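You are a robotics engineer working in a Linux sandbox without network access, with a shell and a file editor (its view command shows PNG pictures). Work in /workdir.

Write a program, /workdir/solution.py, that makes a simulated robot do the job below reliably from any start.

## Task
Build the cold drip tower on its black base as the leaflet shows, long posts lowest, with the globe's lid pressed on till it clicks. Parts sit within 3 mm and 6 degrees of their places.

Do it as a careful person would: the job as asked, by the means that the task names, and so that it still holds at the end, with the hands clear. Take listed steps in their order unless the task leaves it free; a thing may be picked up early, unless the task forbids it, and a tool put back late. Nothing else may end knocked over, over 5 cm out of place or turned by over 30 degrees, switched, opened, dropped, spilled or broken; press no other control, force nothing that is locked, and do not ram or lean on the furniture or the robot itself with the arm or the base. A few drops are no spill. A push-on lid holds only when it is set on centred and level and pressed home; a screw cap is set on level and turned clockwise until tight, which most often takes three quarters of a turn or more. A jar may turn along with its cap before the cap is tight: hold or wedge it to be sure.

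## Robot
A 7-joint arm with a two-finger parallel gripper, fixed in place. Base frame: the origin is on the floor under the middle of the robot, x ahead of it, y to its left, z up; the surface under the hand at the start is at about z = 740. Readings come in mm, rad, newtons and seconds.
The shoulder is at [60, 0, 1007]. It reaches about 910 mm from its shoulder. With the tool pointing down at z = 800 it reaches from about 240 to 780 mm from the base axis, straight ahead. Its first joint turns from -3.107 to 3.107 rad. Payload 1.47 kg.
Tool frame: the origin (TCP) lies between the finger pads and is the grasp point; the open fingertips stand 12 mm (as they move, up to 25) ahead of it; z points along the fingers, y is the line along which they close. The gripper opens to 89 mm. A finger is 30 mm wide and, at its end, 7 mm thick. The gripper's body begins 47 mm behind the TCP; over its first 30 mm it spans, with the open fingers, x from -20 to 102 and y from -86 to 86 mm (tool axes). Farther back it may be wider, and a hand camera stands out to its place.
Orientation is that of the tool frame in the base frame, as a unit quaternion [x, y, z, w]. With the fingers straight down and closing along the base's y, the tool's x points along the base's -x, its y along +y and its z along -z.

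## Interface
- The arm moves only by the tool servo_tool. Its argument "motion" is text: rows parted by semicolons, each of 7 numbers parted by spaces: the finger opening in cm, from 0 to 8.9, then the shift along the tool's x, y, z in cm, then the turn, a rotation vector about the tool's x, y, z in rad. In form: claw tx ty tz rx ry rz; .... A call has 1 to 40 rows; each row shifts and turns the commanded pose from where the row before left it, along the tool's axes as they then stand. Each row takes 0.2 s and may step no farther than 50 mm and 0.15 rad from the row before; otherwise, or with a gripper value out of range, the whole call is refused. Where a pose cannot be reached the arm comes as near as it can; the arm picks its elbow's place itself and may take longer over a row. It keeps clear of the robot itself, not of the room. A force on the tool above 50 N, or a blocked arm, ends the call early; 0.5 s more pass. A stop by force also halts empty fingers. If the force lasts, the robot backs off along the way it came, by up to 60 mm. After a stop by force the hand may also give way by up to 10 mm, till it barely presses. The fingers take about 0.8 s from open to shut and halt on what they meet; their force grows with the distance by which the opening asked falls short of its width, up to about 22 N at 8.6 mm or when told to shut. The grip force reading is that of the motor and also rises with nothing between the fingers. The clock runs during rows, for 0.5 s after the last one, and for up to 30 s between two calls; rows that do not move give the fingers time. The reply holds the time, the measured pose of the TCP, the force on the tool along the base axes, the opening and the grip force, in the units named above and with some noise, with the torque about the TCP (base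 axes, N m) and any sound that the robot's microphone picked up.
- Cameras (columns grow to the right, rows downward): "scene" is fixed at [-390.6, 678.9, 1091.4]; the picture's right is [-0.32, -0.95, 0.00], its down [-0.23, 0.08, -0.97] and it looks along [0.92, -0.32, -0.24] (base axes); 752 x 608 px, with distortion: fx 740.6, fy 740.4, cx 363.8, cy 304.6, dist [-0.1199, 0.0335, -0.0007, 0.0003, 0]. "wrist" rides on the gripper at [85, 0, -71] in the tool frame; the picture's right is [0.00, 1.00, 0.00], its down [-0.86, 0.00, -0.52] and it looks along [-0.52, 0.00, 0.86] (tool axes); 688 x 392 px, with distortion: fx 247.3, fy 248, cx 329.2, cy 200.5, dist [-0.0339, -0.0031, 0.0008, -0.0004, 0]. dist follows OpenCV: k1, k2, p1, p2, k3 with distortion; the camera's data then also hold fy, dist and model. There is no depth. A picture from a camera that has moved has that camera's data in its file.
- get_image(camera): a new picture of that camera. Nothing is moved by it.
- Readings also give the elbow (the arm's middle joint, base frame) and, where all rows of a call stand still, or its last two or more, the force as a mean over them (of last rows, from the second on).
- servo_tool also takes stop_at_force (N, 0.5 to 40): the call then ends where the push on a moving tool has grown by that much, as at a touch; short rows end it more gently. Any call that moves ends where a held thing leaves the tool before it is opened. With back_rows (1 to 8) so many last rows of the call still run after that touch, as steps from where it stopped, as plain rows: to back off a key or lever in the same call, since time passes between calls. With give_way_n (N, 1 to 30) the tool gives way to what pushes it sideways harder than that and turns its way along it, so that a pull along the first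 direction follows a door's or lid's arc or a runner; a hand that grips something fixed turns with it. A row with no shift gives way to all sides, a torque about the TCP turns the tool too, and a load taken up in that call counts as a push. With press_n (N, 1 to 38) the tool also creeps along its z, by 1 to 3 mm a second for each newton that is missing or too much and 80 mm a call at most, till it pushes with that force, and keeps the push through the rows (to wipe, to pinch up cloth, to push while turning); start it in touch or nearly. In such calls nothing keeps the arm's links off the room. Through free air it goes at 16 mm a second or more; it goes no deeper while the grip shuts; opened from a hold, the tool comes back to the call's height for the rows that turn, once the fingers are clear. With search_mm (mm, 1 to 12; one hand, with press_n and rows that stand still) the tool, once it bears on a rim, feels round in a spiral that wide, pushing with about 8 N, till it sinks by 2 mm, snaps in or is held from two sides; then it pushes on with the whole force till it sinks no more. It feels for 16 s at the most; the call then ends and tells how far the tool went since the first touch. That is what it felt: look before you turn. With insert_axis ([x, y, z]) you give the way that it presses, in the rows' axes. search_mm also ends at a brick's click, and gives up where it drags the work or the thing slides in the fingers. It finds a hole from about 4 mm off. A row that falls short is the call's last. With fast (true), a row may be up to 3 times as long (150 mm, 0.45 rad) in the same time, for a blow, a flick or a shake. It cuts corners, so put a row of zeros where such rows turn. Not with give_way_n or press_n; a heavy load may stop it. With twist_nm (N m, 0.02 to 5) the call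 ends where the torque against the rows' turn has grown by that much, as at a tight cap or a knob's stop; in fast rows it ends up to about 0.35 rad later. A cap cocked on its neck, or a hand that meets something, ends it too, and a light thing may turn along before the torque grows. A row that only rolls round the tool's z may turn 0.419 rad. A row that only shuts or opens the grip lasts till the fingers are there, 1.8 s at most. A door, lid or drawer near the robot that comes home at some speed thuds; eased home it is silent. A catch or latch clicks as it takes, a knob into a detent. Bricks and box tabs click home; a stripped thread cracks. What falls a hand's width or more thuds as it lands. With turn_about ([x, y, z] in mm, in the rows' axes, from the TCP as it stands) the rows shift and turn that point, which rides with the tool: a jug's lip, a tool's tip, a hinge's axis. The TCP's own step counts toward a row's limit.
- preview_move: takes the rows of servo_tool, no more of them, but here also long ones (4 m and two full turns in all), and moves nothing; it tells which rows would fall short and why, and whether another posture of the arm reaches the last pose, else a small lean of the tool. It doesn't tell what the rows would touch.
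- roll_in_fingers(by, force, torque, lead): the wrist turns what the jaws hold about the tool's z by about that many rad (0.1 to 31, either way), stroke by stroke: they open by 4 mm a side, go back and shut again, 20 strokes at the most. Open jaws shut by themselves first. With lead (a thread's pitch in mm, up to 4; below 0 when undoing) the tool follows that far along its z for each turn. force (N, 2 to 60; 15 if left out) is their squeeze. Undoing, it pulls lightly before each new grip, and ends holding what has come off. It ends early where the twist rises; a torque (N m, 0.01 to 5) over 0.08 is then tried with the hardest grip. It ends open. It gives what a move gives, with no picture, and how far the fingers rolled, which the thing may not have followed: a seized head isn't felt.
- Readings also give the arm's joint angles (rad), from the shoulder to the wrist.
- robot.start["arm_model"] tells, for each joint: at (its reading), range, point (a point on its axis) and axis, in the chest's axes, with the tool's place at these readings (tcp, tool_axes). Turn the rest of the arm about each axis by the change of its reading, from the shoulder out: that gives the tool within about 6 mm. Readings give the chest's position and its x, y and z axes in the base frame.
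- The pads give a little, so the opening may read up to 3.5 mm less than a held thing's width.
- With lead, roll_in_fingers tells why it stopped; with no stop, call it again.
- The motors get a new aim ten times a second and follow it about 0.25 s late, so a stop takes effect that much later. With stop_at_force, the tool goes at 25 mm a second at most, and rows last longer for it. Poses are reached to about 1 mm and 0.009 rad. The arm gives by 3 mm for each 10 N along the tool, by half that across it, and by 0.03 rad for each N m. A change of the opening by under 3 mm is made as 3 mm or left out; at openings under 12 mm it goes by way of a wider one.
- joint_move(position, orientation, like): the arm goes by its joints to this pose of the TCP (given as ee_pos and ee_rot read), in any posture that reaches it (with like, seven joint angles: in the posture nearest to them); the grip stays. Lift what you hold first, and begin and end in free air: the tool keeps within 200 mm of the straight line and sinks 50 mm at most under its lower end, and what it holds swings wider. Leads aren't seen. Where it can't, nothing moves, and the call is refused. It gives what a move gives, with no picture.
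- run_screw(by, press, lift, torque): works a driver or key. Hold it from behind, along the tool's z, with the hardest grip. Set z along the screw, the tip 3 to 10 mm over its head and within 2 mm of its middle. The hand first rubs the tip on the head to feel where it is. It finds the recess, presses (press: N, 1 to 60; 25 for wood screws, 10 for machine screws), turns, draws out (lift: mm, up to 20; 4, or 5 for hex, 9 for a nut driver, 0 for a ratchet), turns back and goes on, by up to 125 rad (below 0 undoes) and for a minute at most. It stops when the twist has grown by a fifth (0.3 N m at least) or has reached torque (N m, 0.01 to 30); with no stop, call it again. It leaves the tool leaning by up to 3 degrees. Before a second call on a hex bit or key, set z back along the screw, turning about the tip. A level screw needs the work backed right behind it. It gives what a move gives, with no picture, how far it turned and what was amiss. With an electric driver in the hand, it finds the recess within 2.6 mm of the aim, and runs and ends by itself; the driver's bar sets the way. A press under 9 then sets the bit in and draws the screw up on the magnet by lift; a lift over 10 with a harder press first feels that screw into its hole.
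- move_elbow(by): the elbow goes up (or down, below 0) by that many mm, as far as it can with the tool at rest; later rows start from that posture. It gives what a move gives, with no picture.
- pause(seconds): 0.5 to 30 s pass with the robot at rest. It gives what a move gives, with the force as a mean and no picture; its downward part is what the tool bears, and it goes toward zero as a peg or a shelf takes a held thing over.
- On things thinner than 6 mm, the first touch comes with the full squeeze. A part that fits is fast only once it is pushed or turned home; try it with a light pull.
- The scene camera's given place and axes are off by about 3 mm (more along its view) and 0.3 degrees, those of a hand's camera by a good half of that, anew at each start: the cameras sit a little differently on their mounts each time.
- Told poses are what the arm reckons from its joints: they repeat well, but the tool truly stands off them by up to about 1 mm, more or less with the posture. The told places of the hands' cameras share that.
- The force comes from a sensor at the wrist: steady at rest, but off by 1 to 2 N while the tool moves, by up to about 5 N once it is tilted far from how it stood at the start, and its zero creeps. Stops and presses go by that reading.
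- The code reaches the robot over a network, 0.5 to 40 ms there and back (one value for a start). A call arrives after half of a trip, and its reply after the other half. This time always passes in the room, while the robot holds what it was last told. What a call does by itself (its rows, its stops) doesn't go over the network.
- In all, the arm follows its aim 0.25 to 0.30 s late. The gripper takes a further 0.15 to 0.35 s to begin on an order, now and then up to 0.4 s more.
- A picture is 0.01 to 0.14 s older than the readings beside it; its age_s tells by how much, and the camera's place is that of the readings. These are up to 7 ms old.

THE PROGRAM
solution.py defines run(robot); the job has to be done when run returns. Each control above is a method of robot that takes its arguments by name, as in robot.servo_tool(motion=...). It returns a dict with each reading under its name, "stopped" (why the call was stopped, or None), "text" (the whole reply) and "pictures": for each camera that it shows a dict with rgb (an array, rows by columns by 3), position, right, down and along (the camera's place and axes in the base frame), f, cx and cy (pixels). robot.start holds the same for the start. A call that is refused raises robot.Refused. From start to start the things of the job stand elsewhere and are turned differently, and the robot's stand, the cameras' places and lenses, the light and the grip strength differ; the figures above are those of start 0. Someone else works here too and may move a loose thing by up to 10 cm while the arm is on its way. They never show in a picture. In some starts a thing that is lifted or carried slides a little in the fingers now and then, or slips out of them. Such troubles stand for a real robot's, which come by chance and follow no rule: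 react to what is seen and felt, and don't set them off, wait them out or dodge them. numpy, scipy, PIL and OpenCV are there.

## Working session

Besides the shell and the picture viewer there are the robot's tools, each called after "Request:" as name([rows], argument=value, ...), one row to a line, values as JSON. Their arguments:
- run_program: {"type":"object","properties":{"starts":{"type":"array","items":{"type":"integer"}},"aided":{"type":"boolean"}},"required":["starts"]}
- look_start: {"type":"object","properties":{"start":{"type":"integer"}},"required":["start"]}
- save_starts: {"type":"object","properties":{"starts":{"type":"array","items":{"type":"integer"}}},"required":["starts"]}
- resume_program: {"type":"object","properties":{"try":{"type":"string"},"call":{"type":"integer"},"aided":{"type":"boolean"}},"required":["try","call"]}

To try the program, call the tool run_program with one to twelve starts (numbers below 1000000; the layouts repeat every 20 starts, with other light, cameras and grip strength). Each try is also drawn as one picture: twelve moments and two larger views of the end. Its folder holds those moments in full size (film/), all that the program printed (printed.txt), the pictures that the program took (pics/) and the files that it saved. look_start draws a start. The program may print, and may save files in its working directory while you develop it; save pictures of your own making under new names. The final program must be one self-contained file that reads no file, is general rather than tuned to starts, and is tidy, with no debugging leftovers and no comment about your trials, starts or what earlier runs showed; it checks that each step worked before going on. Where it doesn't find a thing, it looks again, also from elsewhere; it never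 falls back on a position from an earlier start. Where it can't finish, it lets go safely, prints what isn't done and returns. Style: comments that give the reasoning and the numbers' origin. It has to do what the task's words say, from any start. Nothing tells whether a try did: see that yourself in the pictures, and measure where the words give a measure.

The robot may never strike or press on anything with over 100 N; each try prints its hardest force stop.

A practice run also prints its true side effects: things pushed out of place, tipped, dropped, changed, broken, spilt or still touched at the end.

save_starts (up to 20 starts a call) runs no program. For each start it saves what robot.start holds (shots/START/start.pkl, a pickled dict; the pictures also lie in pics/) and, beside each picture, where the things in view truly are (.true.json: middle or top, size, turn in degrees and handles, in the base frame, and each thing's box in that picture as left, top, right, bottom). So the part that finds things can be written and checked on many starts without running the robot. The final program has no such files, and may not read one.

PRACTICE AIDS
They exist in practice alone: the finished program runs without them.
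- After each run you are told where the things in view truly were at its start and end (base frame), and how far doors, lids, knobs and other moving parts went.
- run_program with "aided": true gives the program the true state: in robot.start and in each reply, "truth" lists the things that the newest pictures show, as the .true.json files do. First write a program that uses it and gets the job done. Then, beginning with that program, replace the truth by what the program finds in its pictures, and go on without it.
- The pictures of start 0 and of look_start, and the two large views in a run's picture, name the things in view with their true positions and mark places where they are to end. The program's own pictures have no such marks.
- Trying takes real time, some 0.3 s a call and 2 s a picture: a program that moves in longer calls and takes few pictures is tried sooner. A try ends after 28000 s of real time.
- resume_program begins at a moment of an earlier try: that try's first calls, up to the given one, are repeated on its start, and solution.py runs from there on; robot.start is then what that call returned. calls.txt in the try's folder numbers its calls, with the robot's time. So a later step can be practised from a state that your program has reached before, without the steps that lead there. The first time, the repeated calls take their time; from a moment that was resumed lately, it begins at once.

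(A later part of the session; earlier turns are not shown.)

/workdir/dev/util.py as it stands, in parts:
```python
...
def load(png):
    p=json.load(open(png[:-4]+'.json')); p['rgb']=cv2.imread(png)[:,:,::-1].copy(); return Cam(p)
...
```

Request:
run_program(starts=[100,101,102,103,104,105,106,107,108,109], aided=true)

```text
start 100: the program ran to its end; ended at 66 s after 54 calls; force stops 0; side effects: none; picture: runs/010_start100/film.png
truly, at the start (base frame, mm): tower base middle [493.0, 339.0, 754.0], turned 66.0 degrees; small carafe middle [784.0, 105.0, 777.0], turned -47.0 degrees; long post middle [114.0, 545.0, 809.0], turned -45.0 degrees; long post middle [156.0, 588.0, 809.0], turned -45.0 degrees; long post middle [199.0, 630.0, 809.0], turned -45.0 degrees; tower plate middle [223.0, 389.0, 746.0], turned 11.0 degrees; short post middle [156.0, 503.0, 791.0], turned -45.0 degrees; short post middle [199.0, 545.0, 791.0], turned -45.0 degrees; short post middle [241.0, 588.0, 791.0], turned -45.0 degrees; tower plate middle [381.0, 544.0, 746.0], turned -108.0 degrees; grounds cylinder middle [314.0, 227.0, 777.0], turned -146.0 degrees; filter disc middle [678.0, 7.0, 757.0], turned 58.0 degrees; drip spreader middle [716.0, 277.0, 748.0], turned -22.0 degrees; water globe middle [672.0, 167.0, 788.0], turned -107.0 degrees; drip valve rod middle [711.0, 67.0, 794.0], turned -45.0 degrees; globe lid middle [572.0, 18.0, 749.0], turned 157.0 degrees
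truly, at the end (base frame, mm): tower base middle [493.0, 339.0, 754.0], turned 66.0 degrees; small carafe middle [784.0, 105.0, 777.0], turned -47.0 degrees; long post middle [114.0, 545.0, 809.0], turned -45.0 degrees; long post middle [156.0, 588.0, 809.0], turned -45.0 degrees; long post middle [199.0, 630.0, 809.0], turned -45.0 degrees; tower plate middle [223.0, 389.0, 746.0], turned 11.0 degrees; short post middle [156.0, 503.0, 791.0], turned -45.0 degrees; short post middle [199.0, 545.0, 791.0], turned -45.0 degrees; short post middle [241.0, 588.0, 791.0], turned -45.0 degrees; tower plate middle [381.0, 544.0, 746.0], turned -108.0 degrees; grounds cylinder middle [314.0, 227.0, 777.0], turned -146.0 degrees; filter disc middle [678.0, 7.0, 757.0], turned 58.0 degrees; drip spreader middle [716.0, 277.0, 748.0], turned -22.0 degrees; water globe middle [622.0, 82.0, 783.0], turned -107.0 degrees; drip valve rod middle [711.0, 67.0, 794.0], turned -45.0 degrees; globe lid middle [572.0, 18.0, 749.0], turned 157.0 degrees

start 101: the program ran to its end; ended at 64 s after 54 calls; force stops 0; side effects: none; picture: runs/010_start101/film.png
truly, at the start (base frame, mm): tower base middle [381.0, 323.0, 754.0], turned -21.0 degrees; small carafe middle [645.0, 200.0, 777.0], turned 82.0 degrees; long post middle [78.0, 581.0, 809.0], turned -45.0 degrees; long post middle [121.0, 623.0, 809.0], turned -45.0 degrees; long post middle [163.0, 665.0, 809.0], turned -45.0 degrees; tower plate middle [168.0, 421.0, 746.0], turned 44.0 degrees; short post middle [121.0, 538.0, 791.0], turned -45.0 degrees; short post middle [163.0, 581.0, 791.0], turned -45.0 degrees; short post middle [206.0, 623.0, 791.0], turned -45.0 degrees; tower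 plate middle [383.0, 657.0, 746.0], turned -25.0 degrees; grounds cylinder middle [555.0, 411.0, 777.0], turned 48.0 degrees; filter disc middle [539.0, 55.0, 757.0], turned 60.0 degrees; drip spreader middle [732.0, 127.0, 748.0], turned -49.0 degrees; water globe middle [581.0, 291.0, 801.0], turned -45.0 degrees; drip valve rod middle [675.0, 103.0, 794.0], turned -45.0 degrees; globe lid middle [478.0, 116.0, 749.0], turned 21.0 degrees
truly, at the end (base frame, mm): tower base middle [381.0, 323.0, 754.0], turned -21.0 degrees; small carafe middle [645.0, 200.0, 777.0], turned 82.0 degrees; long post middle [78.0, 581.0, 809.0], turned -45.0 degrees; long post middle [121.0, 623.0, 809.0], turned -45.0 degrees; long post middle [163.0, 665.0, 809.0], turned -45.0 degrees; tower plate middle [168.0, 421.0, 746.0], turned 44.0 degrees; short post middle [121.0, 538.0, 791.0], turned -45.0 degrees; short post middle [163.0, 581.0, 791.0], turned -45.0 degrees; short post middle [206.0, 623.0, 791.0], turned -45.0 degrees; tower plate middle [383.0, 657.0, 746.0], turned -25.0 degrees; grounds cylinder middle [555.0, 411.0, 777.0], turned 48.0 degrees; filter disc middle [539.0, 55.0, 757.0], turned 60.0 degrees; drip spreader middle [732.0, 127.0, 748.0], turned -49.0 degrees; water globe middle [581.0, 291.0, 801.0], turned -45.0 degrees; drip valve rod middle [675.0, 103.0, 794.0], turned -45.0 degrees; globe lid middle [478.0, 116.0, 749.0], turned 21.0 degrees

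start 102: the program ran to its end; ended at 66 s after 54 calls; force stops 0; side effects: none; picture: runs/010_start102/film.png
truly, at the start (base frame, mm): tower base middle [492.0, 409.0, 754.0], turned -57.0 degrees; small carafe middle [805.0, 229.0, 777.0], turned -110.0 degrees; long post middle [149.0, 581.0, 809.0], turned -45.0 degrees; long post middle [192.0, 623.0, 809.0], turned -45.0 degrees; long post middle [234.0, 665.0, 809.0], turned -45.0 degrees; tower plate middle [268.0, 332.0, 746.0], turned 150.0 degrees; short post middle [192.0, 538.0, 791.0], turned -45.0 degrees; short post middle [234.0, 581.0, 791.0], turned -45.0 degrees; short post middle [276.0, 623.0, 791.0], turned -45.0 degrees; tower plate middle [420.0, 625.0, 746.0], turned -39.0 degrees; grounds cylinder middle [572.0, 23.0, 777.0], turned 97.0 degrees; filter disc middle [395.0, 234.0, 757.0], turned -120.0 degrees; drip spreader middle [710.0, 37.0, 748.0], turned 88.0 degrees; water globe middle [658.0, 160.0, 788.0], turned 97.0 degrees; drip valve rod middle [746.0, 103.0, 794.0], turned -45.0 degrees; globe lid middle [496.0, 110.0, 749.0], turned -124.0 degrees
truly, at the end (base frame, mm): tower base middle [492.0, 409.0, 754.0], turned -57.0 degrees; small carafe middle [805.0, 229.0, 777.0], turned -110.0 degrees; long post middle [149.0, 581.0, 809.0], turned -45.0 degrees; long post middle [192.0, 623.0, 809.0], turned -45.0 degrees; long post middle [234.0, 665.0, 809.0], turned -45.0 degrees; tower plate middle [268.0, 332.0, 746.0], turned 150.0 degrees; short post middle [192.0, 538.0, 791.0], turned -45.0 degrees; short post middle [234.0, 581.0, 791.0], turned -45.0 degrees; short post middle [276.0, 623.0, 791.0], turned -45.0 degrees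; tower plate middle [420.0, 625.0, 746.0], turned -39.0 degrees; grounds cylinder middle [572.0, 23.0, 777.0], turned 97.0 degrees; filter disc middle [395.0, 234.0, 757.0], turned -120.0 degrees; drip spreader middle [710.0, 37.0, 748.0], turned 88.0 degrees; water globe middle [626.0, 92.0, 778.0], turned 114.0 degrees; drip valve rod middle [746.0, 103.0, 794.0], turned -45.0 degrees; globe lid middle [496.0, 110.0, 749.0], turned -124.0 degrees

start 103: the program ran to its end; ended at 67 s after 54 calls; force stops 0; side effects: none; picture: runs/010_start103/film.png
truly, at the start (base frame, mm): tower base middle [408.0, 207.0, 754.0], turned -170.0 degrees; small carafe middle [792.0, 85.0, 777.0], turned 23.0 degrees; long post middle [149.0, 510.0, 809.0], turned -45.0 degrees; long post middle [192.0, 552.0, 809.0], turned -45.0 degrees; long post middle [234.0, 595.0, 809.0], turned -45.0 degrees; tower plate middle [291.0, 398.0, 746.0], turned 32.0 degrees; short post middle [192.0, 467.0, 791.0], turned -45.0 degrees; short post middle [234.0, 510.0, 791.0], turned -45.0 degrees; short post middle [276.0, 552.0, 791.0], turned -45.0 degrees; tower plate middle [482.0, 471.0, 746.0], turned 54.0 degrees; grounds cylinder middle [557.0, 295.0, 777.0], turned -103.0 degrees; filter disc middle [500.0, 74.0, 757.0], turned -117.0 degrees; drip spreader middle [588.0, -53.0, 748.0], turned 85.0 degrees; water globe middle [655.0, 54.0, 778.0], turned -31.0 degrees; drip valve rod middle [746.0, 32.0, 794.0], turned -45.0 degrees; globe lid middle [768.0, -24.0, 749.0], turned -120.0 degrees
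truly, at the end (base frame, mm): tower base middle [408.0, 207.0, 754.0], turned -170.0 degrees; small carafe middle [792.0, 85.0, 777.0], turned 23.0 degrees; long post middle [149.0, 510.0, 809.0], turned -45.0 degrees; long post middle [192.0, 552.0, 809.0], turned -45.0 degrees; long post middle [234.0, 595.0, 809.0], turned -45.0 degrees; tower plate middle [291.0, 398.0, 746.0], turned 32.0 degrees; short post middle [192.0, 467.0, 791.0], turned -45.0 degrees; short post middle [234.0, 510.0, 791.0], turned -45.0 degrees; short post middle [276.0, 552.0, 791.0], turned -45.0 degrees; tower plate middle [482.0, 471.0, 746.0], turned 54.0 degrees; grounds cylinder middle [557.0, 295.0, 777.0], turned -103.0 degrees; filter disc middle [500.0, 74.0, 757.0], turned -117.0 degrees; drip spreader middle [588.0, -53.0, 748.0], turned 85.0 degrees; water globe middle [655.0, 54.0, 778.0], turned -31.0 degrees; drip valve rod middle [746.0, 32.0, 794.0], turned -45.0 degrees; globe lid middle [768.0, -24.0, 749.0], turned -120.0 degrees

start 104: the program ran to its end; ended at 65 s after 54 calls; force stops 0; side effects: none; picture: runs/010_start104/film.png
truly, at the start (base frame, mm): tower base middle [534.0, 232.0, 754.0], turned -60.0 degrees; small carafe middle [823.0, -110.0, 777.0], turned 65.0 degrees; long post middle [184.0, 475.0, 809.0], turned -45.0 degrees; long post middle [227.0, 517.0, 809.0], turned -45.0 degrees; long post middle [269.0, 559.0, 809.0], turned -45.0 degrees; tower plate middle [362.0, 338.0, 746.0], turned -47.0 degrees; short post middle [227.0, 432.0, 791.0], turned -45.0 degrees; short post middle [269.0, 475.0, 791.0], turned -45.0 degrees; short post middle [312.0, 517.0, 791.0], turned -45.0 degrees; tower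 plate middle [511.0, 553.0, 746.0], turned 7.0 degrees; grounds cylinder middle [623.0, 121.0, 783.0], turned -45.0 degrees; filter disc middle [864.0, 5.0, 757.0], turned 174.0 degrees; drip spreader middle [457.0, 107.0, 748.0], turned -138.0 degrees; water globe middle [607.0, 405.0, 788.0], turned -76.0 degrees; drip valve rod middle [782.0, -3.0, 794.0], turned -45.0 degrees; globe lid middle [530.0, 19.0, 749.0], turned 156.0 degrees
truly, at the end (base frame, mm): tower base middle [534.0, 232.0, 754.0], turned -60.0 degrees; small carafe middle [823.0, -110.0, 777.0], turned 65.0 degrees; long post middle [184.0, 475.0, 809.0], turned -45.0 degrees; long post middle [227.0, 517.0, 809.0], turned -45.0 degrees; long post middle [269.0, 559.0, 809.0], turned -45.0 degrees; tower plate middle [362.0, 338.0, 746.0], turned -47.0 degrees; short post middle [227.0, 432.0, 791.0], turned -45.0 degrees; short post middle [269.0, 475.0, 791.0], turned -45.0 degrees; short post middle [312.0, 517.0, 791.0], turned -45.0 degrees; tower plate middle [511.0, 553.0, 746.0], turned 7.0 degrees; grounds cylinder middle [623.0, 121.0, 783.0], turned -45.0 degrees; filter disc middle [864.0, 5.0, 757.0], turned 174.0 degrees; drip spreader middle [457.0, 107.0, 748.0], turned -138.0 degrees; water globe middle [607.0, 405.0, 788.0], turned -76.0 degrees; drip valve rod middle [782.0, -3.0, 794.0], turned -45.0 degrees; globe lid middle [530.0, 19.0, 749.0], turned 156.0 degrees

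start 105: the program ran to its end; ended at 71 s after 54 calls; force stops 0; side effects: none; picture: runs/010_start105/film.png
truly, at the start (base frame, mm): tower base middle [565.0, 12.0, 754.0], turned 18.0 degrees; small carafe middle [425.0, -195.0, 777.0], turned -15.0 degrees; long post middle [416.0, 455.0, 809.0], turned -90.0 degrees; long post middle [476.0, 455.0, 809.0], turned -90.0 degrees; long post middle [536.0, 455.0, 809.0], turned -90.0 degrees; tower plate middle [433.0, 224.0, 746.0], turned -75.0 degrees; short post middle [416.0, 395.0, 791.0], turned -90.0 degrees; short post middle [476.0, 395.0, 791.0], turned -90.0 degrees; short post middle [536.0, 395.0, 791.0], turned -90.0 degrees; tower plate middle [667.0, 252.0, 746.0], turned -39.0 degrees; grounds cylinder middle [386.0, -297.0, 777.0], turned 41.0 degrees; filter disc middle [415.0, -44.0, 757.0], turned 44.0 degrees; drip spreader middle [605.0, -396.0, 748.0], turned -35.0 degrees; water globe middle [550.0, 209.0, 788.0], turned -119.0 degrees; drip valve rod middle [500.0, -305.0, 794.0], turned -90.0 degrees; globe lid middle [367.0, 40.0, 749.0], turned 174.0 degrees
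truly, at the end (base frame, mm): tower base middle [565.0, 12.0, 754.0], turned 18.0 degrees; small carafe middle [425.0, -195.0, 777.0], turned -15.0 degrees; long post middle [416.0, 455.0, 809.0], turned -90.0 degrees; long post middle [476.0, 455.0, 809.0], turned -90.0 degrees; long post middle [536.0, 455.0, 809.0], turned -90.0 degrees; tower plate middle [433.0, 224.0, 746.0], turned -75.0 degrees; short post middle [416.0, 395.0, 791.0], turned -90.0 degrees; short post middle [476.0, 395.0, 791.0], turned -90.0 degrees; short post middle [536.0, 395.0, 791.0], turned -90.0 degrees; tower plate middle [667.0, 252.0, 746.0], turned -39.0 degrees; grounds cylinder middle [386.0, -297.0, 777.0], turned 41.0 degrees; filter disc middle [415.0, -44.0, 757.0], turned 44.0 degrees; drip spreader middle [605.0, -396.0, 748.0], turned -35.0 degrees; water globe middle [550.0, 209.0, 788.0], turned -119.0 degrees; drip valve rod middle [500.0, -305.0, 794.0], turned -90.0 degrees; globe lid middle [367.0, 40.0, 749.0], turned 174.0 degrees

start 106: the program ran to its end; ended at 70 s after 54 calls; force stops 0; side effects: none; picture: runs/010_start106/film.png
truly, at the start (base frame, mm): tower base middle [526.0, -2.0, 754.0], turned -94.0 degrees; small carafe middle [589.0, -257.0, 777.0], turned 106.0 degrees; long post middle [466.0, 405.0, 809.0], turned -90.0 degrees; long post middle [526.0, 405.0, 809.0], turned -90.0 degrees; long post middle [586.0, 405.0, 809.0], turned -90.0 degrees; tower plate middle [456.0, 218.0, 746.0], turned -72.0 degrees; short post middle [466.0, 345.0, 791.0], turned -90.0 degrees; short post middle [526.0, 345.0, 791.0], turned -90.0 degrees; short post middle [586.0, 345.0, 791.0], turned -90.0 degrees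; tower plate middle [725.0, 179.0, 746.0], turned -17.0 degrees; grounds cylinder middle [665.0, -49.0, 777.0], turned -94.0 degrees; filter disc middle [481.0, -336.0, 757.0], turned -127.0 degrees; drip spreader middle [650.0, -434.0, 748.0], turned 100.0 degrees; water globe middle [349.0, -165.0, 788.0], turned -37.0 degrees; drip valve rod middle [550.0, -355.0, 794.0], turned -90.0 degrees; globe lid middle [376.0, -16.0, 749.0], turned 27.0 degrees
truly, at the end (base frame, mm): tower base middle [526.0, -2.0, 754.0], turned -94.0 degrees; small carafe middle [589.0, -257.0, 777.0], turned 106.0 degrees; long post middle [466.0, 405.0, 809.0], turned -90.0 degrees; long post middle [526.0, 405.0, 809.0], turned -90.0 degrees; long post middle [586.0, 405.0, 809.0], turned -90.0 degrees; tower plate middle [456.0, 218.0, 746.0], turned -72.0 degrees; short post middle [466.0, 345.0, 791.0], turned -90.0 degrees; short post middle [526.0, 345.0, 791.0], turned -90.0 degrees; short post middle [586.0, 345.0, 791.0], turned -90.0 degrees; tower plate middle [725.0, 179.0, 746.0], turned -17.0 degrees; grounds cylinder middle [665.0, -49.0, 777.0], turned -94.0 degrees; filter disc middle [481.0, -336.0, 757.0], turned -127.0 degrees; drip spreader middle [650.0, -434.0, 748.0], turned 100.0 degrees; water globe middle [349.0, -165.0, 788.0], turned -37.0 degrees; drip valve rod middle [550.0, -355.0, 794.0], turned -90.0 degrees; globe lid middle [376.0, -16.0, 749.0], turned 27.0 degrees

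start 107: the program ran to its end; ended at 64 s after 54 calls; force stops 0; side effects: none; picture: runs/010_start107/film.png
truly, at the start (base frame, mm): tower base middle [554.0, 434.0, 754.0], turned -6.0 degrees; small carafe middle [665.0, 192.0, 777.0], turned 22.0 degrees; long post middle [185.0, 616.0, 809.0], turned -45.0 degrees; long post middle [227.0, 658.0, 809.0], turned -45.0 degrees; long post middle [269.0, 701.0, 809.0], turned -45.0 degrees; tower plate middle [260.0, 451.0, 746.0], turned -43.0 degrees; short post middle [227.0, 573.0, 791.0], turned -45.0 degrees; short post middle [269.0, 616.0, 791.0], turned -45.0 degrees; short post middle [312.0, 658.0, 791.0], turned -45.0 degrees; tower plate middle [401.0, 601.0, 746.0], turned 41.0 degrees; grounds cylinder middle [372.0, 370.0, 777.0], turned -137.0 degrees; filter disc middle [824.0, 179.0, 757.0], turned 95.0 degrees; drip spreader middle [510.0, 186.0, 748.0], turned 84.0 degrees; water globe middle [687.0, 326.0, 801.0], turned -45.0 degrees; drip valve rod middle [782.0, 138.0, 794.0], turned -45.0 degrees; globe lid middle [581.0, 106.0, 749.0], turned -73.0 degrees
truly, at the end (base frame, mm): tower base middle [554.0, 434.0, 754.0], turned -6.0 degrees; small carafe middle [665.0, 192.0, 777.0], turned 22.0 degrees; long post middle [185.0, 616.0, 809.0], turned -45.0 degrees; long post middle [227.0, 658.0, 809.0], turned -45.0 degrees; long post middle [269.0, 701.0, 809.0], turned -45.0 degrees; tower plate middle [260.0, 451.0, 746.0], turned -43.0 degrees; short post middle [227.0, 573.0, 791.0], turned -45.0 degrees; short post middle [269.0, 616.0, 791.0], turned -45.0 degrees; short post middle [312.0, 658.0, 791.0], turned -45.0 degrees; tower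 plate middle [401.0, 601.0, 746.0], turned 41.0 degrees; grounds cylinder middle [372.0, 370.0, 777.0], turned -137.0 degrees; filter disc middle [824.0, 179.0, 757.0], turned 95.0 degrees; drip spreader middle [510.0, 186.0, 748.0], turned 84.0 degrees; water globe middle [687.0, 326.0, 801.0], turned -45.0 degrees; drip valve rod middle [782.0, 138.0, 794.0], turned -45.0 degrees; globe lid middle [581.0, 106.0, 749.0], turned -73.0 degrees

start 108: the program ran to its end; ended at 66 s after 54 calls; force stops 0; side effects: none; picture: runs/010_start108/film.png
truly, at the start (base frame, mm): tower base middle [358.0, 355.0, 754.0], turned -42.0 degrees; small carafe middle [479.0, 55.0, 777.0], turned -87.0 degrees; long post middle [43.0, 616.0, 809.0], turned -45.0 degrees; long post middle [86.0, 658.0, 809.0], turned -45.0 degrees; long post middle [128.0, 701.0, 809.0], turned -45.0 degrees; tower plate middle [140.0, 422.0, 746.0], turned -6.0 degrees; short post middle [86.0, 573.0, 791.0], turned -45.0 degrees; short post middle [128.0, 616.0, 791.0], turned -45.0 degrees; short post middle [170.0, 658.0, 791.0], turned -45.0 degrees; tower plate middle [297.0, 583.0, 746.0], turned 153.0 degrees; grounds cylinder middle [555.0, 154.0, 777.0], turned 151.0 degrees; filter disc middle [419.0, 223.0, 757.0], turned 124.0 degrees; drip spreader middle [589.0, 1.0, 748.0], turned -76.0 degrees; water globe middle [658.0, 265.0, 788.0], turned -157.0 degrees; drip valve rod middle [640.0, 138.0, 794.0], turned -45.0 degrees; globe lid middle [503.0, 516.0, 749.0], turned -57.0 degrees
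truly, at the end (base frame, mm): tower base middle [358.0, 355.0, 754.0], turned -42.0 degrees; small carafe middle [479.0, 55.0, 777.0], turned -87.0 degrees; long post middle [43.0, 616.0, 809.0], turned -45.0 degrees; long post middle [86.0, 658.0, 809.0], turned -45.0 degrees; long post middle [128.0, 701.0, 809.0], turned -45.0 degrees; tower plate middle [140.0, 422.0, 746.0], turned -6.0 degrees; short post middle [86.0, 573.0, 791.0], turned -45.0 degrees; short post middle [128.0, 616.0, 791.0], turned -45.0 degrees; short post middle [170.0, 658.0, 791.0], turned -45.0 degrees; tower plate middle [297.0, 583.0, 746.0], turned 153.0 degrees; grounds cylinder middle [555.0, 154.0, 777.0], turned 151.0 degrees; filter disc middle [419.0, 223.0, 757.0], turned 124.0 degrees; drip spreader middle [589.0, 1.0, 748.0], turned -76.0 degrees; water globe middle [658.0, 265.0, 788.0], turned -157.0 degrees; drip valve rod middle [640.0, 138.0, 794.0], turned -45.0 degrees; globe lid middle [503.0, 516.0, 749.0], turned -57.0 degrees

start 109: the program ran to its end; ended at 64 s after 54 calls; force stops 0; side effects: none; picture: runs/010_start109/film.png
truly, at the start (base frame, mm): tower base middle [489.0, 403.0, 754.0], turned -45.0 degrees; small carafe middle [490.0, 131.0, 777.0], turned -79.0 degrees; long post middle [78.0, 581.0, 809.0], turned -45.0 degrees; long post middle [121.0, 623.0, 809.0], turned -45.0 degrees; long post middle [163.0, 665.0, 809.0], turned -45.0 degrees; tower plate middle [305.0, 284.0, 746.0], turned -152.0 degrees; short post middle [121.0, 538.0, 791.0], turned -45.0 degrees; short post middle [163.0, 581.0, 791.0], turned -45.0 degrees; short post middle [206.0, 623.0, 791.0], turned -45.0 degrees; tower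 plate middle [356.0, 553.0, 746.0], turned -138.0 degrees; grounds cylinder middle [669.0, 178.0, 777.0], turned 147.0 degrees; filter disc middle [759.0, 121.0, 757.0], turned -178.0 degrees; drip spreader middle [358.0, 137.0, 748.0], turned -32.0 degrees; water globe middle [580.0, 291.0, 801.0], turned -45.0 degrees; drip valve rod middle [675.0, 103.0, 794.0], turned -45.0 degrees; globe lid middle [516.0, 9.0, 749.0], turned -120.0 degrees
truly, at the end (base frame, mm): tower base middle [489.0, 403.0, 754.0], turned -45.0 degrees; small carafe middle [490.0, 131.0, 777.0], turned -79.0 degrees; long post middle [78.0, 581.0, 809.0], turned -45.0 degrees; long post middle [121.0, 623.0, 809.0], turned -45.0 degrees; long post middle [163.0, 665.0, 809.0], turned -45.0 degrees; tower plate middle [305.0, 284.0, 746.0], turned -152.0 degrees; short post middle [121.0, 538.0, 791.0], turned -45.0 degrees; short post middle [163.0, 581.0, 791.0], turned -45.0 degrees; short post middle [206.0, 623.0, 791.0], turned -45.0 degrees; tower plate middle [356.0, 553.0, 746.0], turned -138.0 degrees; grounds cylinder middle [669.0, 178.0, 777.0], turned 147.0 degrees; filter disc middle [759.0, 121.0, 757.0], turned -178.0 degrees; drip spreader middle [358.0, 137.0, 748.0], turned -32.0 degrees; water globe middle [580.0, 291.0, 801.0], turned -45.0 degrees; drip valve rod middle [675.0, 103.0, 794.0], turned -45.0 degrees; globe lid middle [516.0, 9.0, 749.0], turned -120.0 degrees
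```

```bash
cd /workdir/dev; python3 - <<'E'
from util import *
for s in (100,102):
    for l in pickle.load(open(f'../runs/010_start{s}/log.pkl','rb')):
        g=[t for t in l[5] if t['name']=='water globe']
        print(s,l[0],l[2],[(t['centre'],t['tilt'],t['yaw']) for t in g])
E
```

```text
100 wide [473.9, 73.3, 1090.6] [([672.0, 167.0, 788.0], 0, -107.0)]
100 wide [390.8, 259.7, 1090.3] [([672.0, 167.0, 788.0], 0, -107.0)]
100 wide [230.4, 383.5, 1090.3] [([672.0, 167.0, 788.0], 0, -107.0)]
100 far [221.1, 566.9, 1058.5] [([672.0, 167.0, 788.0], 0, -107.0)]
100 far [389.6, 488.9, 1060.6] [([672.0, 167.0, 788.0], 0, -107.0)]
100 far [525.1, 364.2, 1060.7] [([672.0, 167.0, 788.0], 0, -107.0)]
100 far [612.8, 201.4, 1060.2] [([672.0, 167.0, 788.0], 0, -107.0)]
100 far [649.6, 21.2, 1060.1] [([672.0, 167.0, 788.0], 0, -107.0)]
100 tower base [472.7, 255.1, 906.3] [([672.0, 167.0, 788.0], 0, -107.0)]
100 tower base [406.8, 339.5, 907.1] [([672.0, 167.0, 788.0], 0, -107.0)]
100 small carafe [711.8, 42.2, 901.8] [([621.0, 81.0, 783.0], 18, -107.0)]
100 small carafe [698.1, 144.0, 904.0] [([622.0, 82.0, 783.0], 20, -107.0)]
100 grounds cylinder [298.2, 143.3, 906.1] [([622.0, 82.0, 783.0], 20, -107.0)]
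100 grounds cylinder [230.4, 220.8, 907.1] [([622.0, 82.0, 783.0], 20, -107.0)]
100 water globe [621.2, 101.1, 908.6] [([622.0, 82.0, 783.0], 20, -107.0)]
100 water globe [594.5, 197.4, 907.9] [([622.0, 82.0, 783.0], 20, -107.0)]
100 filter disc [611.0, -48.4, 906.9] [([622.0, 82.0, 783.0], 20, -107.0)]
100 filter disc [609.9, 61.1, 907.2] [([622.0, 82.0, 783.0], 20, -107.0)]
100 drip spreader [674.1, 199.0, 904.8] [([622.0, 82.0, 783.0], 20, -107.0)]
100 drip spreader [631.5, 300.0, 907.2] [([622.0, 82.0, 783.0], 20, -107.0)]
100 globe lid [505.0, -38.3, 906.2] [([622.0, 82.0, 783.0], 20, -107.0)]
100 globe lid [502.8, 70.2, 906.7] [([622.0, 82.0, 783.0], 20, -107.0)]
100 drip valve rod [650.6, 12.7, 908.3] [([622.0, 82.0, 783.0], 20, -107.0)]
100 drip valve rod [640.0, 108.3, 908.7] [([622.0, 82.0, 783.0], 20, -107.0)]
100 tower plate [247.9, 305.5, 907.7] [([622.0, 82.0, 783.0], 20, -107.0)]
100 tower plate [146.5, 347.4, 907.5] [([622.0, 82.0, 783.0], 20, -107.0)]
102 wide [465.0, 111.9, 1090.5] [([658.0, 160.0, 788.0], 0, 97.0)]
102 wide [363.7, 289.5, 1090.2] [([658.0, 160.0, 788.0], 0, 97.0)]
102 wide [194.1, 398.3, 1089.9] [([658.0, 160.0, 788.0], 0, 97.0)]
102 far [168.1, 579.6, 1059.7] [([658.0, 160.0, 788.0], 0, 97.0)]
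102 far [342.5, 517.6, 1059.2] [([658.0, 160.0, 788.0], 0, 97.0)]
102 far [486.5, 405.9, 1059.7] [([658.0, 160.0, 788.0], 0, 97.0)]
102 far [594.2, 252.4, 1059.7] [([658.0, 160.0, 788.0], 0, 97.0)]
102 far [644.1, 75.8, 1061.3] [([658.0, 160.0, 788.0], 0, 97.0)]
102 tower base [480.5, 324.4, 905.5] [([658.0, 160.0, 788.0], 0, 97.0)]
102 tower base [406.5, 402.0, 907.0] [([658.0, 160.0, 788.0], 0, 97.0)]
102 small carafe [718.7, 146.3, 899.2] [([626.0, 92.0, 778.0], 59, 114.0)]
102 small carafe [686.5, 249.4, 897.0] [([626.0, 92.0, 778.0], 59, 114.0)]
102 grounds cylinder [507.4, -31.1, 907.1] [([626.0, 92.0, 778.0], 59, 114.0)]
102 grounds cylinder [502.8, 70.7, 907.7] [([626.0, 92.0, 778.0], 59, 114.0)]
102 water globe [607.5, 95.3, 908.1] [([626.0, 92.0, 778.0], 59, 114.0)]
102 water globe [580.5, 190.9, 907.7] [([626.0, 92.0, 778.0], 59, 114.0)]
102 filter disc [370.4, 151.5, 906.9] [([626.0, 92.0, 778.0], 59, 114.0)]
102 filter disc [309.1, 238.7, 906.5] [([626.0, 92.0, 778.0], 59, 114.0)]
102 drip spreader [646.1, -20.4, 909.7] [([626.0, 92.0, 778.0], 59, 114.0)]
102 drip spreader [638.8, 88.0, 906.7] [([626.0, 92.0, 778.0], 59, 114.0)]
102 globe lid [443.6, 40.0, 906.7] [([626.0, 92.0, 778.0], 59, 114.0)]
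102 globe lid [416.7, 146.6, 906.4] [([626.0, 92.0, 778.0], 59, 114.0)]
102 drip valve rod [688.2, 44.0, 908.5] [([626.0, 92.0, 778.0], 59, 114.0)]
102 drip valve rod [673.7, 141.9, 908.5] [([626.0, 92.0, 778.0], 59, 114.0)]
102 tower plate [278.0, 243.9, 905.7] [([626.0, 92.0, 778.0], 59, 114.0)]
102 tower plate [185.6, 303.5, 906.0] [([626.0, 92.0, 778.0], 59, 114.0)]
```

Request:
run_program(starts=[110,111,112,113,114,115,116,117,118,119], aided=true)

```text
start 110: the program ran to its end; ended at 66 s after 54 calls; force stops 0; side effects: none; picture: runs/011_start110/film.png
truly, at the start (base frame, mm): tower base middle [453.0, 398.0, 754.0], turned -29.0 degrees; small carafe middle [683.0, 212.0, 777.0], turned 59.0 degrees; long post middle [78.0, 581.0, 809.0], turned -45.0 degrees; long post middle [121.0, 623.0, 809.0], turned -45.0 degrees; long post middle [163.0, 665.0, 809.0], turned -45.0 degrees; tower plate middle [151.0, 417.0, 746.0], turned -49.0 degrees; short post middle [121.0, 538.0, 791.0], turned -45.0 degrees; short post middle [163.0, 581.0, 791.0], turned -45.0 degrees; short post middle [206.0, 623.0, 791.0], turned -45.0 degrees; tower plate middle [287.0, 548.0, 746.0], turned 131.0 degrees; grounds cylinder middle [330.0, 271.0, 777.0], turned 141.0 degrees; filter disc middle [478.0, 52.0, 757.0], turned -64.0 degrees; drip spreader middle [535.0, 123.0, 748.0], turned -150.0 degrees; water globe middle [580.0, 291.0, 801.0], turned -45.0 degrees; drip valve rod middle [675.0, 103.0, 794.0], turned -45.0 degrees; globe lid middle [276.0, 338.0, 749.0], turned 22.0 degrees
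truly, at the end (base frame, mm): tower base middle [453.0, 398.0, 754.0], turned -29.0 degrees; small carafe middle [683.0, 212.0, 777.0], turned 59.0 degrees; long post middle [78.0, 581.0, 809.0], turned -45.0 degrees; long post middle [121.0, 623.0, 809.0], turned -45.0 degrees; long post middle [163.0, 665.0, 809.0], turned -45.0 degrees; tower plate middle [151.0, 417.0, 746.0], turned -49.0 degrees; short post middle [121.0, 538.0, 791.0], turned -45.0 degrees; short post middle [163.0, 581.0, 791.0], turned -45.0 degrees; short post middle [206.0, 623.0, 791.0], turned -45.0 degrees; tower plate middle [287.0, 548.0, 746.0], turned 131.0 degrees; grounds cylinder middle [330.0, 271.0, 777.0], turned 141.0 degrees; filter disc middle [478.0, 52.0, 757.0], turned -64.0 degrees; drip spreader middle [535.0, 123.0, 748.0], turned -150.0 degrees; water globe middle [580.0, 291.0, 801.0], turned -45.0 degrees; drip valve rod middle [675.0, 103.0, 794.0], turned -45.0 degrees; globe lid middle [276.0, 338.0, 749.0], turned 22.0 degrees

start 111: the program ran to its end; ended at 64 s after 54 calls; force stops 0; side effects: none; picture: runs/011_start111/film.png
truly, at the start (base frame, mm): tower base middle [376.0, 337.0, 754.0], turned 9.0 degrees; small carafe middle [585.0, 159.0, 777.0], turned 145.0 degrees; long post middle [114.0, 616.0, 809.0], turned -45.0 degrees; long post middle [156.0, 658.0, 809.0], turned -45.0 degrees; long post middle [199.0, 701.0, 809.0], turned -45.0 degrees; tower plate middle [215.0, 475.0, 746.0], turned -37.0 degrees; short post middle [156.0, 573.0, 791.0], turned -45.0 degrees; short post middle [199.0, 616.0, 791.0], turned -45.0 degrees; short post middle [241.0, 658.0, 791.0], turned -45.0 degrees; tower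 plate middle [494.0, 570.0, 746.0], turned 133.0 degrees; grounds cylinder middle [715.0, 261.0, 777.0], turned -17.0 degrees; filter disc middle [590.0, 388.0, 757.0], turned 5.0 degrees; drip spreader middle [715.0, 14.0, 748.0], turned -168.0 degrees; water globe middle [484.0, 505.0, 800.0], turned 86.0 degrees; drip valve rod middle [711.0, 138.0, 794.0], turned -45.0 degrees; globe lid middle [413.0, 150.0, 749.0], turned 145.0 degrees
truly, at the end (base frame, mm): tower base middle [376.0, 337.0, 754.0], turned 9.0 degrees; small carafe middle [585.0, 159.0, 777.0], turned 145.0 degrees; long post middle [114.0, 616.0, 809.0], turned -45.0 degrees; long post middle [156.0, 658.0, 809.0], turned -45.0 degrees; long post middle [199.0, 701.0, 809.0], turned -45.0 degrees; tower plate middle [215.0, 475.0, 746.0], turned -37.0 degrees; short post middle [156.0, 573.0, 791.0], turned -45.0 degrees; short post middle [199.0, 616.0, 791.0], turned -45.0 degrees; short post middle [241.0, 658.0, 791.0], turned -45.0 degrees; tower plate middle [494.0, 570.0, 746.0], turned 133.0 degrees; grounds cylinder middle [715.0, 261.0, 777.0], turned -17.0 degrees; filter disc middle [590.0, 388.0, 757.0], turned 5.0 degrees; drip spreader middle [715.0, 14.0, 748.0], turned -168.0 degrees; water globe middle [484.0, 505.0, 800.0], turned 86.0 degrees; drip valve rod middle [711.0, 138.0, 794.0], turned -45.0 degrees; globe lid middle [413.0, 150.0, 749.0], turned 145.0 degrees

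start 112: the program ran to its end; ended at 63 s after 54 calls; force stops 0; side effects: none; picture: runs/011_start112/film.png
truly, at the start (base frame, mm): tower base middle [420.0, 305.0, 754.0], turned 158.0 degrees; small carafe middle [535.0, 162.0, 777.0], turned -55.0 degrees; long post middle [149.0, 581.0, 809.0], turned -45.0 degrees; long post middle [192.0, 623.0, 809.0], turned -45.0 degrees; long post middle [234.0, 665.0, 809.0], turned -45.0 degrees; tower plate middle [300.0, 479.0, 746.0], turned 142.0 degrees; short post middle [192.0, 538.0, 791.0], turned -45.0 degrees; short post middle [234.0, 581.0, 791.0], turned -45.0 degrees; short post middle [276.0, 623.0, 791.0], turned -45.0 degrees; tower plate middle [511.0, 580.0, 746.0], turned -64.0 degrees; grounds cylinder middle [806.0, 20.0, 777.0], turned -77.0 degrees; filter disc middle [652.0, -10.0, 757.0], turned -146.0 degrees; drip spreader middle [625.0, 87.0, 748.0], turned -37.0 degrees; water globe middle [629.0, 82.0, 790.0], turned -141.0 degrees; drip valve rod middle [746.0, 103.0, 794.0], turned -45.0 degrees; globe lid middle [562.0, 19.0, 749.0], turned 138.0 degrees
truly, at the end (base frame, mm): tower base middle [420.0, 305.0, 754.0], turned 158.0 degrees; small carafe middle [535.0, 162.0, 777.0], turned -55.0 degrees; long post middle [149.0, 581.0, 809.0], turned -45.0 degrees; long post middle [192.0, 623.0, 809.0], turned -45.0 degrees; long post middle [234.0, 665.0, 809.0], turned -45.0 degrees; tower plate middle [300.0, 479.0, 746.0], turned 142.0 degrees; short post middle [192.0, 538.0, 791.0], turned -45.0 degrees; short post middle [234.0, 581.0, 791.0], turned -45.0 degrees; short post middle [276.0, 623.0, 791.0], turned -45.0 degrees;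 tower plate middle [511.0, 580.0, 746.0], turned -64.0 degrees; grounds cylinder middle [806.0, 20.0, 777.0], turned -77.0 degrees; filter disc middle [652.0, -10.0, 757.0], turned -146.0 degrees; drip spreader middle [625.0, 87.0, 748.0], turned -37.0 degrees; water globe middle [629.0, 82.0, 790.0], turned -141.0 degrees; drip valve rod middle [746.0, 103.0, 794.0], turned -45.0 degrees; globe lid middle [562.0, 19.0, 749.0], turned 138.0 degrees

start 113: the program ran to its end; ended at 66 s after 54 calls; force stops 0; side effects: none; picture: runs/011_start113/film.png
truly, at the start (base frame, mm): tower base middle [490.0, 271.0, 754.0], turned -45.0 degrees; small carafe middle [569.0, 51.0, 777.0], turned 15.0 degrees; long post middle [184.0, 475.0, 809.0], turned -45.0 degrees; long post middle [227.0, 517.0, 809.0], turned -45.0 degrees; long post middle [269.0, 559.0, 809.0], turned -45.0 degrees; tower plate middle [279.0, 209.0, 746.0], turned 49.0 degrees; short post middle [227.0, 432.0, 791.0], turned -45.0 degrees; short post middle [269.0, 475.0, 791.0], turned -45.0 degrees; short post middle [312.0, 517.0, 791.0], turned -45.0 degrees; tower plate middle [511.0, 605.0, 746.0], turned 20.0 degrees; grounds cylinder middle [796.0, 144.0, 768.0], turned 49.0 degrees; filter disc middle [612.0, -40.0, 757.0], turned 14.0 degrees; drip spreader middle [700.0, 16.0, 748.0], turned 174.0 degrees; water globe middle [353.0, 119.0, 788.0], turned -75.0 degrees; drip valve rod middle [782.0, -3.0, 794.0], turned -45.0 degrees; globe lid middle [655.0, 255.0, 749.0], turned -24.0 degrees
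truly, at the end (base frame, mm): tower base middle [490.0, 271.0, 754.0], turned -45.0 degrees; small carafe middle [569.0, 51.0, 777.0], turned 15.0 degrees; long post middle [184.0, 475.0, 809.0], turned -45.0 degrees; long post middle [227.0, 517.0, 809.0], turned -45.0 degrees; long post middle [269.0, 559.0, 809.0], turned -45.0 degrees; tower plate middle [279.0, 209.0, 746.0], turned 49.0 degrees; short post middle [227.0, 432.0, 791.0], turned -45.0 degrees; short post middle [269.0, 475.0, 791.0], turned -45.0 degrees; short post middle [312.0, 517.0, 791.0], turned -45.0 degrees; tower plate middle [511.0, 605.0, 746.0], turned 20.0 degrees; grounds cylinder middle [796.0, 144.0, 768.0], turned 49.0 degrees; filter disc middle [612.0, -40.0, 757.0], turned 14.0 degrees; drip spreader middle [700.0, 16.0, 748.0], turned 174.0 degrees; water globe middle [393.0, 186.0, 778.0], turned -58.0 degrees; drip valve rod middle [782.0, -3.0, 794.0], turned -45.0 degrees; globe lid middle [655.0, 255.0, 749.0], turned -24.0 degrees

start 114: the program ran to its end; ended at 64 s after 54 calls; force stops 0; side effects: none; picture: runs/011_start114/film.png
truly, at the start (base frame, mm): tower base middle [433.0, 285.0, 754.0], turned -40.0 degrees; small carafe middle [668.0, 174.0, 777.0], turned 52.0 degrees; long post middle [114.0, 545.0, 809.0], turned -45.0 degrees; long post middle [156.0, 588.0, 809.0], turned -45.0 degrees; long post middle [199.0, 630.0, 809.0], turned -45.0 degrees; tower plate middle [221.0, 389.0, 746.0], turned 34.0 degrees; short post middle [156.0, 503.0, 791.0], turned -45.0 degrees; short post middle [199.0, 545.0, 791.0], turned -45.0 degrees; short post middle [241.0, 588.0, 791.0], turned -45.0 degrees; tower plate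 middle [460.0, 514.0, 746.0], turned -46.0 degrees; grounds cylinder middle [812.0, 182.0, 777.0], turned 152.0 degrees; filter disc middle [393.0, 72.0, 757.0], turned -45.0 degrees; drip spreader middle [593.0, -8.0, 748.0], turned -162.0 degrees; water globe middle [616.0, 255.0, 801.0], turned -45.0 degrees; drip valve rod middle [711.0, 67.0, 794.0], turned -45.0 degrees; globe lid middle [510.0, 96.0, 749.0], turned -154.0 degrees
truly, at the end (base frame, mm): tower base middle [433.0, 285.0, 754.0], turned -40.0 degrees; small carafe middle [668.0, 174.0, 777.0], turned 52.0 degrees; long post middle [114.0, 545.0, 809.0], turned -45.0 degrees; long post middle [156.0, 588.0, 809.0], turned -45.0 degrees; long post middle [199.0, 630.0, 809.0], turned -45.0 degrees; tower plate middle [221.0, 389.0, 746.0], turned 34.0 degrees; short post middle [156.0, 503.0, 791.0], turned -45.0 degrees; short post middle [199.0, 545.0, 791.0], turned -45.0 degrees; short post middle [241.0, 588.0, 791.0], turned -45.0 degrees; tower plate middle [460.0, 514.0, 746.0], turned -46.0 degrees; grounds cylinder middle [812.0, 182.0, 777.0], turned 152.0 degrees; filter disc middle [393.0, 72.0, 757.0], turned -45.0 degrees; drip spreader middle [593.0, -8.0, 748.0], turned -162.0 degrees; water globe middle [616.0, 255.0, 801.0], turned -45.0 degrees; drip valve rod middle [711.0, 67.0, 794.0], turned -45.0 degrees; globe lid middle [510.0, 96.0, 749.0], turned -154.0 degrees

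start 115: the program ran to its end; ended at 69 s after 54 calls; force stops 0; side effects: none; picture: runs/011_start115/film.png
truly, at the start (base frame, mm): tower base middle [469.0, 47.0, 754.0], turned -5.0 degrees; small carafe middle [511.0, -223.0, 777.0], turned -35.0 degrees; long post middle [416.0, 455.0, 809.0], turned -90.0 degrees; long post middle [476.0, 455.0, 809.0], turned -90.0 degrees; long post middle [536.0, 455.0, 809.0], turned -90.0 degrees; tower plate middle [435.0, 265.0, 746.0], turned 98.0 degrees; short post middle [416.0, 395.0, 791.0], turned -90.0 degrees; short post middle [476.0, 395.0, 791.0], turned -90.0 degrees; short post middle [536.0, 395.0, 791.0], turned -90.0 degrees; tower plate middle [641.0, 254.0, 746.0], turned 98.0 degrees; grounds cylinder middle [311.0, 51.0, 777.0], turned -79.0 degrees; filter disc middle [352.0, -101.0, 757.0], turned 143.0 degrees; drip spreader middle [624.0, -319.0, 748.0], turned 85.0 degrees; water globe middle [633.0, -19.0, 788.0], turned -29.0 degrees; drip valve rod middle [500.0, -305.0, 794.0], turned -90.0 degrees; globe lid middle [659.0, -188.0, 749.0], turned -170.0 degrees
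truly, at the end (base frame, mm): tower base middle [469.0, 47.0, 754.0], turned -5.0 degrees; small carafe middle [511.0, -223.0, 777.0], turned -35.0 degrees; long post middle [416.0, 455.0, 809.0], turned -90.0 degrees; long post middle [476.0, 455.0, 809.0], turned -90.0 degrees; long post middle [536.0, 455.0, 809.0], turned -90.0 degrees; tower plate middle [435.0, 265.0, 746.0], turned 98.0 degrees; short post middle [416.0, 395.0, 791.0], turned -90.0 degrees; short post middle [476.0, 395.0, 791.0], turned -90.0 degrees; short post middle [536.0, 395.0, 791.0], turned -90.0 degrees; tower plate middle [641.0, 254.0, 746.0], turned 98.0 degrees; grounds cylinder middle [311.0, 51.0, 777.0], turned -79.0 degrees; filter disc middle [352.0, -101.0, 757.0], turned 143.0 degrees; drip spreader middle [624.0, -319.0, 748.0], turned 85.0 degrees; water globe middle [633.0, -19.0, 788.0], turned -29.0 degrees; drip valve rod middle [500.0, -305.0, 794.0], turned -90.0 degrees; globe lid middle [659.0, -188.0, 749.0], turned -170.0 degrees

start 116: the program ran to its end; ended at 64 s after 54 calls; force stops 0; side effects: none; picture: runs/011_start116/film.png
truly, at the start (base frame, mm): tower base middle [480.0, 209.0, 754.0], turned -75.0 degrees; small carafe middle [718.0, 139.0, 777.0], turned -139.0 degrees; long post middle [184.0, 545.0, 809.0], turned -45.0 degrees; long post middle [227.0, 588.0, 809.0], turned -45.0 degrees; long post middle [269.0, 630.0, 809.0], turned -45.0 degrees; tower plate middle [269.0, 328.0, 746.0], turned 1.0 degrees; short post middle [227.0, 503.0, 791.0], turned -45.0 degrees; short post middle [269.0, 545.0, 791.0], turned -45.0 degrees; short post middle [312.0, 588.0, 791.0], turned -45.0 degrees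; tower plate middle [458.0, 564.0, 746.0], turned -49.0 degrees; grounds cylinder middle [667.0, 74.0, 777.0], turned 44.0 degrees; filter disc middle [721.0, -57.0, 757.0], turned 144.0 degrees; drip spreader middle [574.0, 40.0, 748.0], turned 16.0 degrees; water globe middle [852.0, 4.0, 788.0], turned 65.0 degrees; drip valve rod middle [782.0, 67.0, 794.0], turned -45.0 degrees; globe lid middle [796.0, 203.0, 749.0], turned 104.0 degrees
truly, at the end (base frame, mm): tower base middle [480.0, 209.0, 754.0], turned -75.0 degrees; small carafe middle [718.0, 139.0, 777.0], turned -139.0 degrees; long post middle [184.0, 545.0, 809.0], turned -45.0 degrees; long post middle [227.0, 588.0, 809.0], turned -45.0 degrees; long post middle [269.0, 630.0, 809.0], turned -45.0 degrees; tower plate middle [269.0, 328.0, 746.0], turned 1.0 degrees; short post middle [227.0, 503.0, 791.0], turned -45.0 degrees; short post middle [269.0, 545.0, 791.0], turned -45.0 degrees; short post middle [312.0, 588.0, 791.0], turned -45.0 degrees; tower plate middle [458.0, 564.0, 746.0], turned -49.0 degrees; grounds cylinder middle [667.0, 74.0, 777.0], turned 44.0 degrees; filter disc middle [721.0, -57.0, 757.0], turned 144.0 degrees; drip spreader middle [574.0, 40.0, 748.0], turned 16.0 degrees; water globe middle [852.0, 4.0, 788.0], turned 65.0 degrees; drip valve rod middle [782.0, 67.0, 794.0], turned -45.0 degrees; globe lid middle [796.0, 203.0, 749.0], turned 104.0 degrees

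start 117: the program crashed; ended at 55 s after 46 calls; force stops 0; side effects: none; picture: runs/011_start117/film.png
truly, at the start (base frame, mm): tower base middle [538.0, 377.0, 754.0], turned -122.0 degrees; small carafe middle [833.0, 30.0, 777.0], turned 52.0 degrees; long post middle [184.0, 545.0, 809.0], turned -45.0 degrees; long post middle [227.0, 588.0, 809.0], turned -45.0 degrees; long post middle [269.0, 630.0, 809.0], turned -45.0 degrees; tower plate middle [310.0, 326.0, 746.0], turned -32.0 degrees; short post middle [227.0, 503.0, 791.0], turned -45.0 degrees; short post middle [269.0, 545.0, 791.0], turned -45.0 degrees; short post middle [312.0, 588.0, 791.0], turned -45.0 degrees; tower plate middle [453.0, 576.0, 746.0], turned -35.0 degrees; grounds cylinder middle [424.0, 219.0, 777.0], turned -9.0 degrees; filter disc middle [634.0, -41.0, 757.0], turned 65.0 degrees; drip spreader middle [719.0, 180.0, 748.0], turned 8.0 degrees; water globe middle [771.0, 327.0, 778.0], turned 147.0 degrees; globe lid middle [542.0, 124.0, 749.0], turned 131.0 degrees
truly, at the end (base frame, mm): tower base middle [538.0, 377.0, 754.0], turned -122.0 degrees; small carafe middle [833.0, 30.0, 777.0], turned 52.0 degrees; long post middle [184.0, 545.0, 809.0], turned -45.0 degrees; long post middle [227.0, 588.0, 809.0], turned -45.0 degrees; long post middle [269.0, 630.0, 809.0], turned -45.0 degrees; tower plate middle [310.0, 326.0, 746.0], turned -32.0 degrees; short post middle [227.0, 503.0, 791.0], turned -45.0 degrees; short post middle [269.0, 545.0, 791.0], turned -45.0 degrees; short post middle [312.0, 588.0, 791.0], turned -45.0 degrees; tower plate middle [453.0, 576.0, 746.0], turned -35.0 degrees; grounds cylinder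 middle [424.0, 219.0, 777.0], turned -9.0 degrees; filter disc middle [634.0, -41.0, 757.0], turned 65.0 degrees; drip spreader middle [719.0, 180.0, 748.0], turned 8.0 degrees; water globe middle [771.0, 327.0, 778.0], turned 147.0 degrees; drip valve rod middle [782.0, 67.0, 794.0], turned -45.0 degrees; globe lid middle [542.0, 124.0, 749.0], turned 131.0 degrees
Traceback (most recent call last):
  File "solution.py", line 61, in run
    P=np.array([t for t in T if t['name']==name][0]['centre'],float)
               ~~~~~~~~~~~~~~~~~~~~~~~~~~~~~~~~~^^^
IndexError: list index out of range

start 118: the program ran to its end; ended at 66 s after 54 calls; force stops 0; side effects: none; picture: runs/011_start118/film.png
truly, at the start (base frame, mm): tower base middle [608.0, 215.0, 754.0], turned 80.0 degrees; small carafe middle [760.0, -18.0, 777.0], turned 138.0 degrees; long post middle [255.0, 404.0, 809.0], turned -45.0 degrees; long post middle [298.0, 446.0, 809.0], turned -45.0 degrees; long post middle [340.0, 489.0, 809.0], turned -45.0 degrees; tower plate middle [423.0, 321.0, 746.0], turned -131.0 degrees; short post middle [298.0, 361.0, 791.0], turned -45.0 degrees; short post middle [340.0, 404.0, 791.0], turned -45.0 degrees; short post middle [382.0, 446.0, 791.0], turned -45.0 degrees; tower plate middle [565.0, 503.0, 746.0], turned 36.0 degrees; grounds cylinder middle [907.0, -163.0, 777.0], turned 30.0 degrees; filter disc middle [703.0, -136.0, 757.0], turned 105.0 degrees; drip spreader middle [651.0, -206.0, 748.0], turned -170.0 degrees; water globe middle [757.0, 114.0, 801.0], turned -45.0 degrees; drip valve rod middle [852.0, -74.0, 794.0], turned -45.0 degrees; globe lid middle [481.0, 112.0, 749.0], turned -172.0 degrees
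truly, at the end (base frame, mm): tower base middle [608.0, 215.0, 754.0], turned 80.0 degrees; small carafe middle [760.0, -18.0, 777.0], turned 138.0 degrees; long post middle [255.0, 404.0, 809.0], turned -45.0 degrees; long post middle [298.0, 446.0, 809.0], turned -45.0 degrees; long post middle [340.0, 489.0, 809.0], turned -45.0 degrees; tower plate middle [423.0, 321.0, 746.0], turned -131.0 degrees; short post middle [298.0, 361.0, 791.0], turned -45.0 degrees; short post middle [340.0, 404.0, 791.0], turned -45.0 degrees; short post middle [382.0, 446.0, 791.0], turned -45.0 degrees; tower plate middle [565.0, 503.0, 746.0], turned 36.0 degrees; grounds cylinder middle [907.0, -163.0, 777.0], turned 30.0 degrees; filter disc middle [703.0, -136.0, 757.0], turned 105.0 degrees; drip spreader middle [651.0, -206.0, 748.0], turned -170.0 degrees; water globe middle [757.0, 114.0, 801.0], turned -45.0 degrees; drip valve rod middle [852.0, -74.0, 794.0], turned -45.0 degrees; globe lid middle [481.0, 112.0, 749.0], turned -172.0 degrees

start 119: the program ran to its end; ended at 65 s after 54 calls; force stops 0; side effects: none; picture: runs/011_start119/film.png
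truly, at the start (base frame, mm): tower base middle [440.0, 119.0, 754.0], turned -53.0 degrees; small carafe middle [612.0, -33.0, 777.0], turned -59.0 degrees; long post middle [184.0, 475.0, 809.0], turned -45.0 degrees; long post middle [227.0, 517.0, 809.0], turned -45.0 degrees; long post middle [269.0, 559.0, 809.0], turned -45.0 degrees; tower plate middle [302.0, 282.0, 746.0], turned -116.0 degrees; short post middle [227.0, 432.0, 791.0], turned -45.0 degrees; short post middle [269.0, 475.0, 791.0], turned -45.0 degrees; short post middle [312.0, 517.0, 791.0], turned -45.0 degrees; tower plate middle [498.0, 483.0, 746.0], turned 131.0 degrees; grounds cylinder middle [666.0, 61.0, 777.0], turned 25.0 degrees; filter disc middle [564.0, 43.0, 757.0], turned 160.0 degrees; drip spreader middle [506.0, 269.0, 748.0], turned -124.0 degrees; water globe middle [840.0, -44.0, 788.0], turned 63.0 degrees; drip valve rod middle [782.0, -3.0, 794.0], turned -45.0 degrees; globe lid middle [608.0, 317.0, 749.0], turned -107.0 degrees
truly, at the end (base frame, mm): tower base middle [440.0, 119.0, 754.0], turned -53.0 degrees; small carafe middle [612.0, -33.0, 777.0], turned -59.0 degrees; long post middle [184.0, 475.0, 809.0], turned -45.0 degrees; long post middle [227.0, 517.0, 809.0], turned -45.0 degrees; long post middle [269.0, 559.0, 809.0], turned -45.0 degrees; tower plate middle [302.0, 282.0, 746.0], turned -116.0 degrees; short post middle [227.0, 432.0, 791.0], turned -45.0 degrees; short post middle [269.0, 475.0, 791.0], turned -45.0 degrees; short post middle [312.0, 517.0, 791.0], turned -45.0 degrees; tower plate middle [498.0, 483.0, 746.0], turned 131.0 degrees; grounds cylinder middle [666.0, 61.0, 777.0], turned 25.0 degrees; filter disc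 middle [564.0, 43.0, 757.0], turned 160.0 degrees; drip spreader middle [506.0, 269.0, 748.0], turned -124.0 degrees; water globe middle [840.0, -44.0, 788.0], turned 63.0 degrees; drip valve rod middle [782.0, -3.0, 794.0], turned -45.0 degrees; globe lid middle [608.0, 317.0, 749.0], turned -107.0 degrees
```

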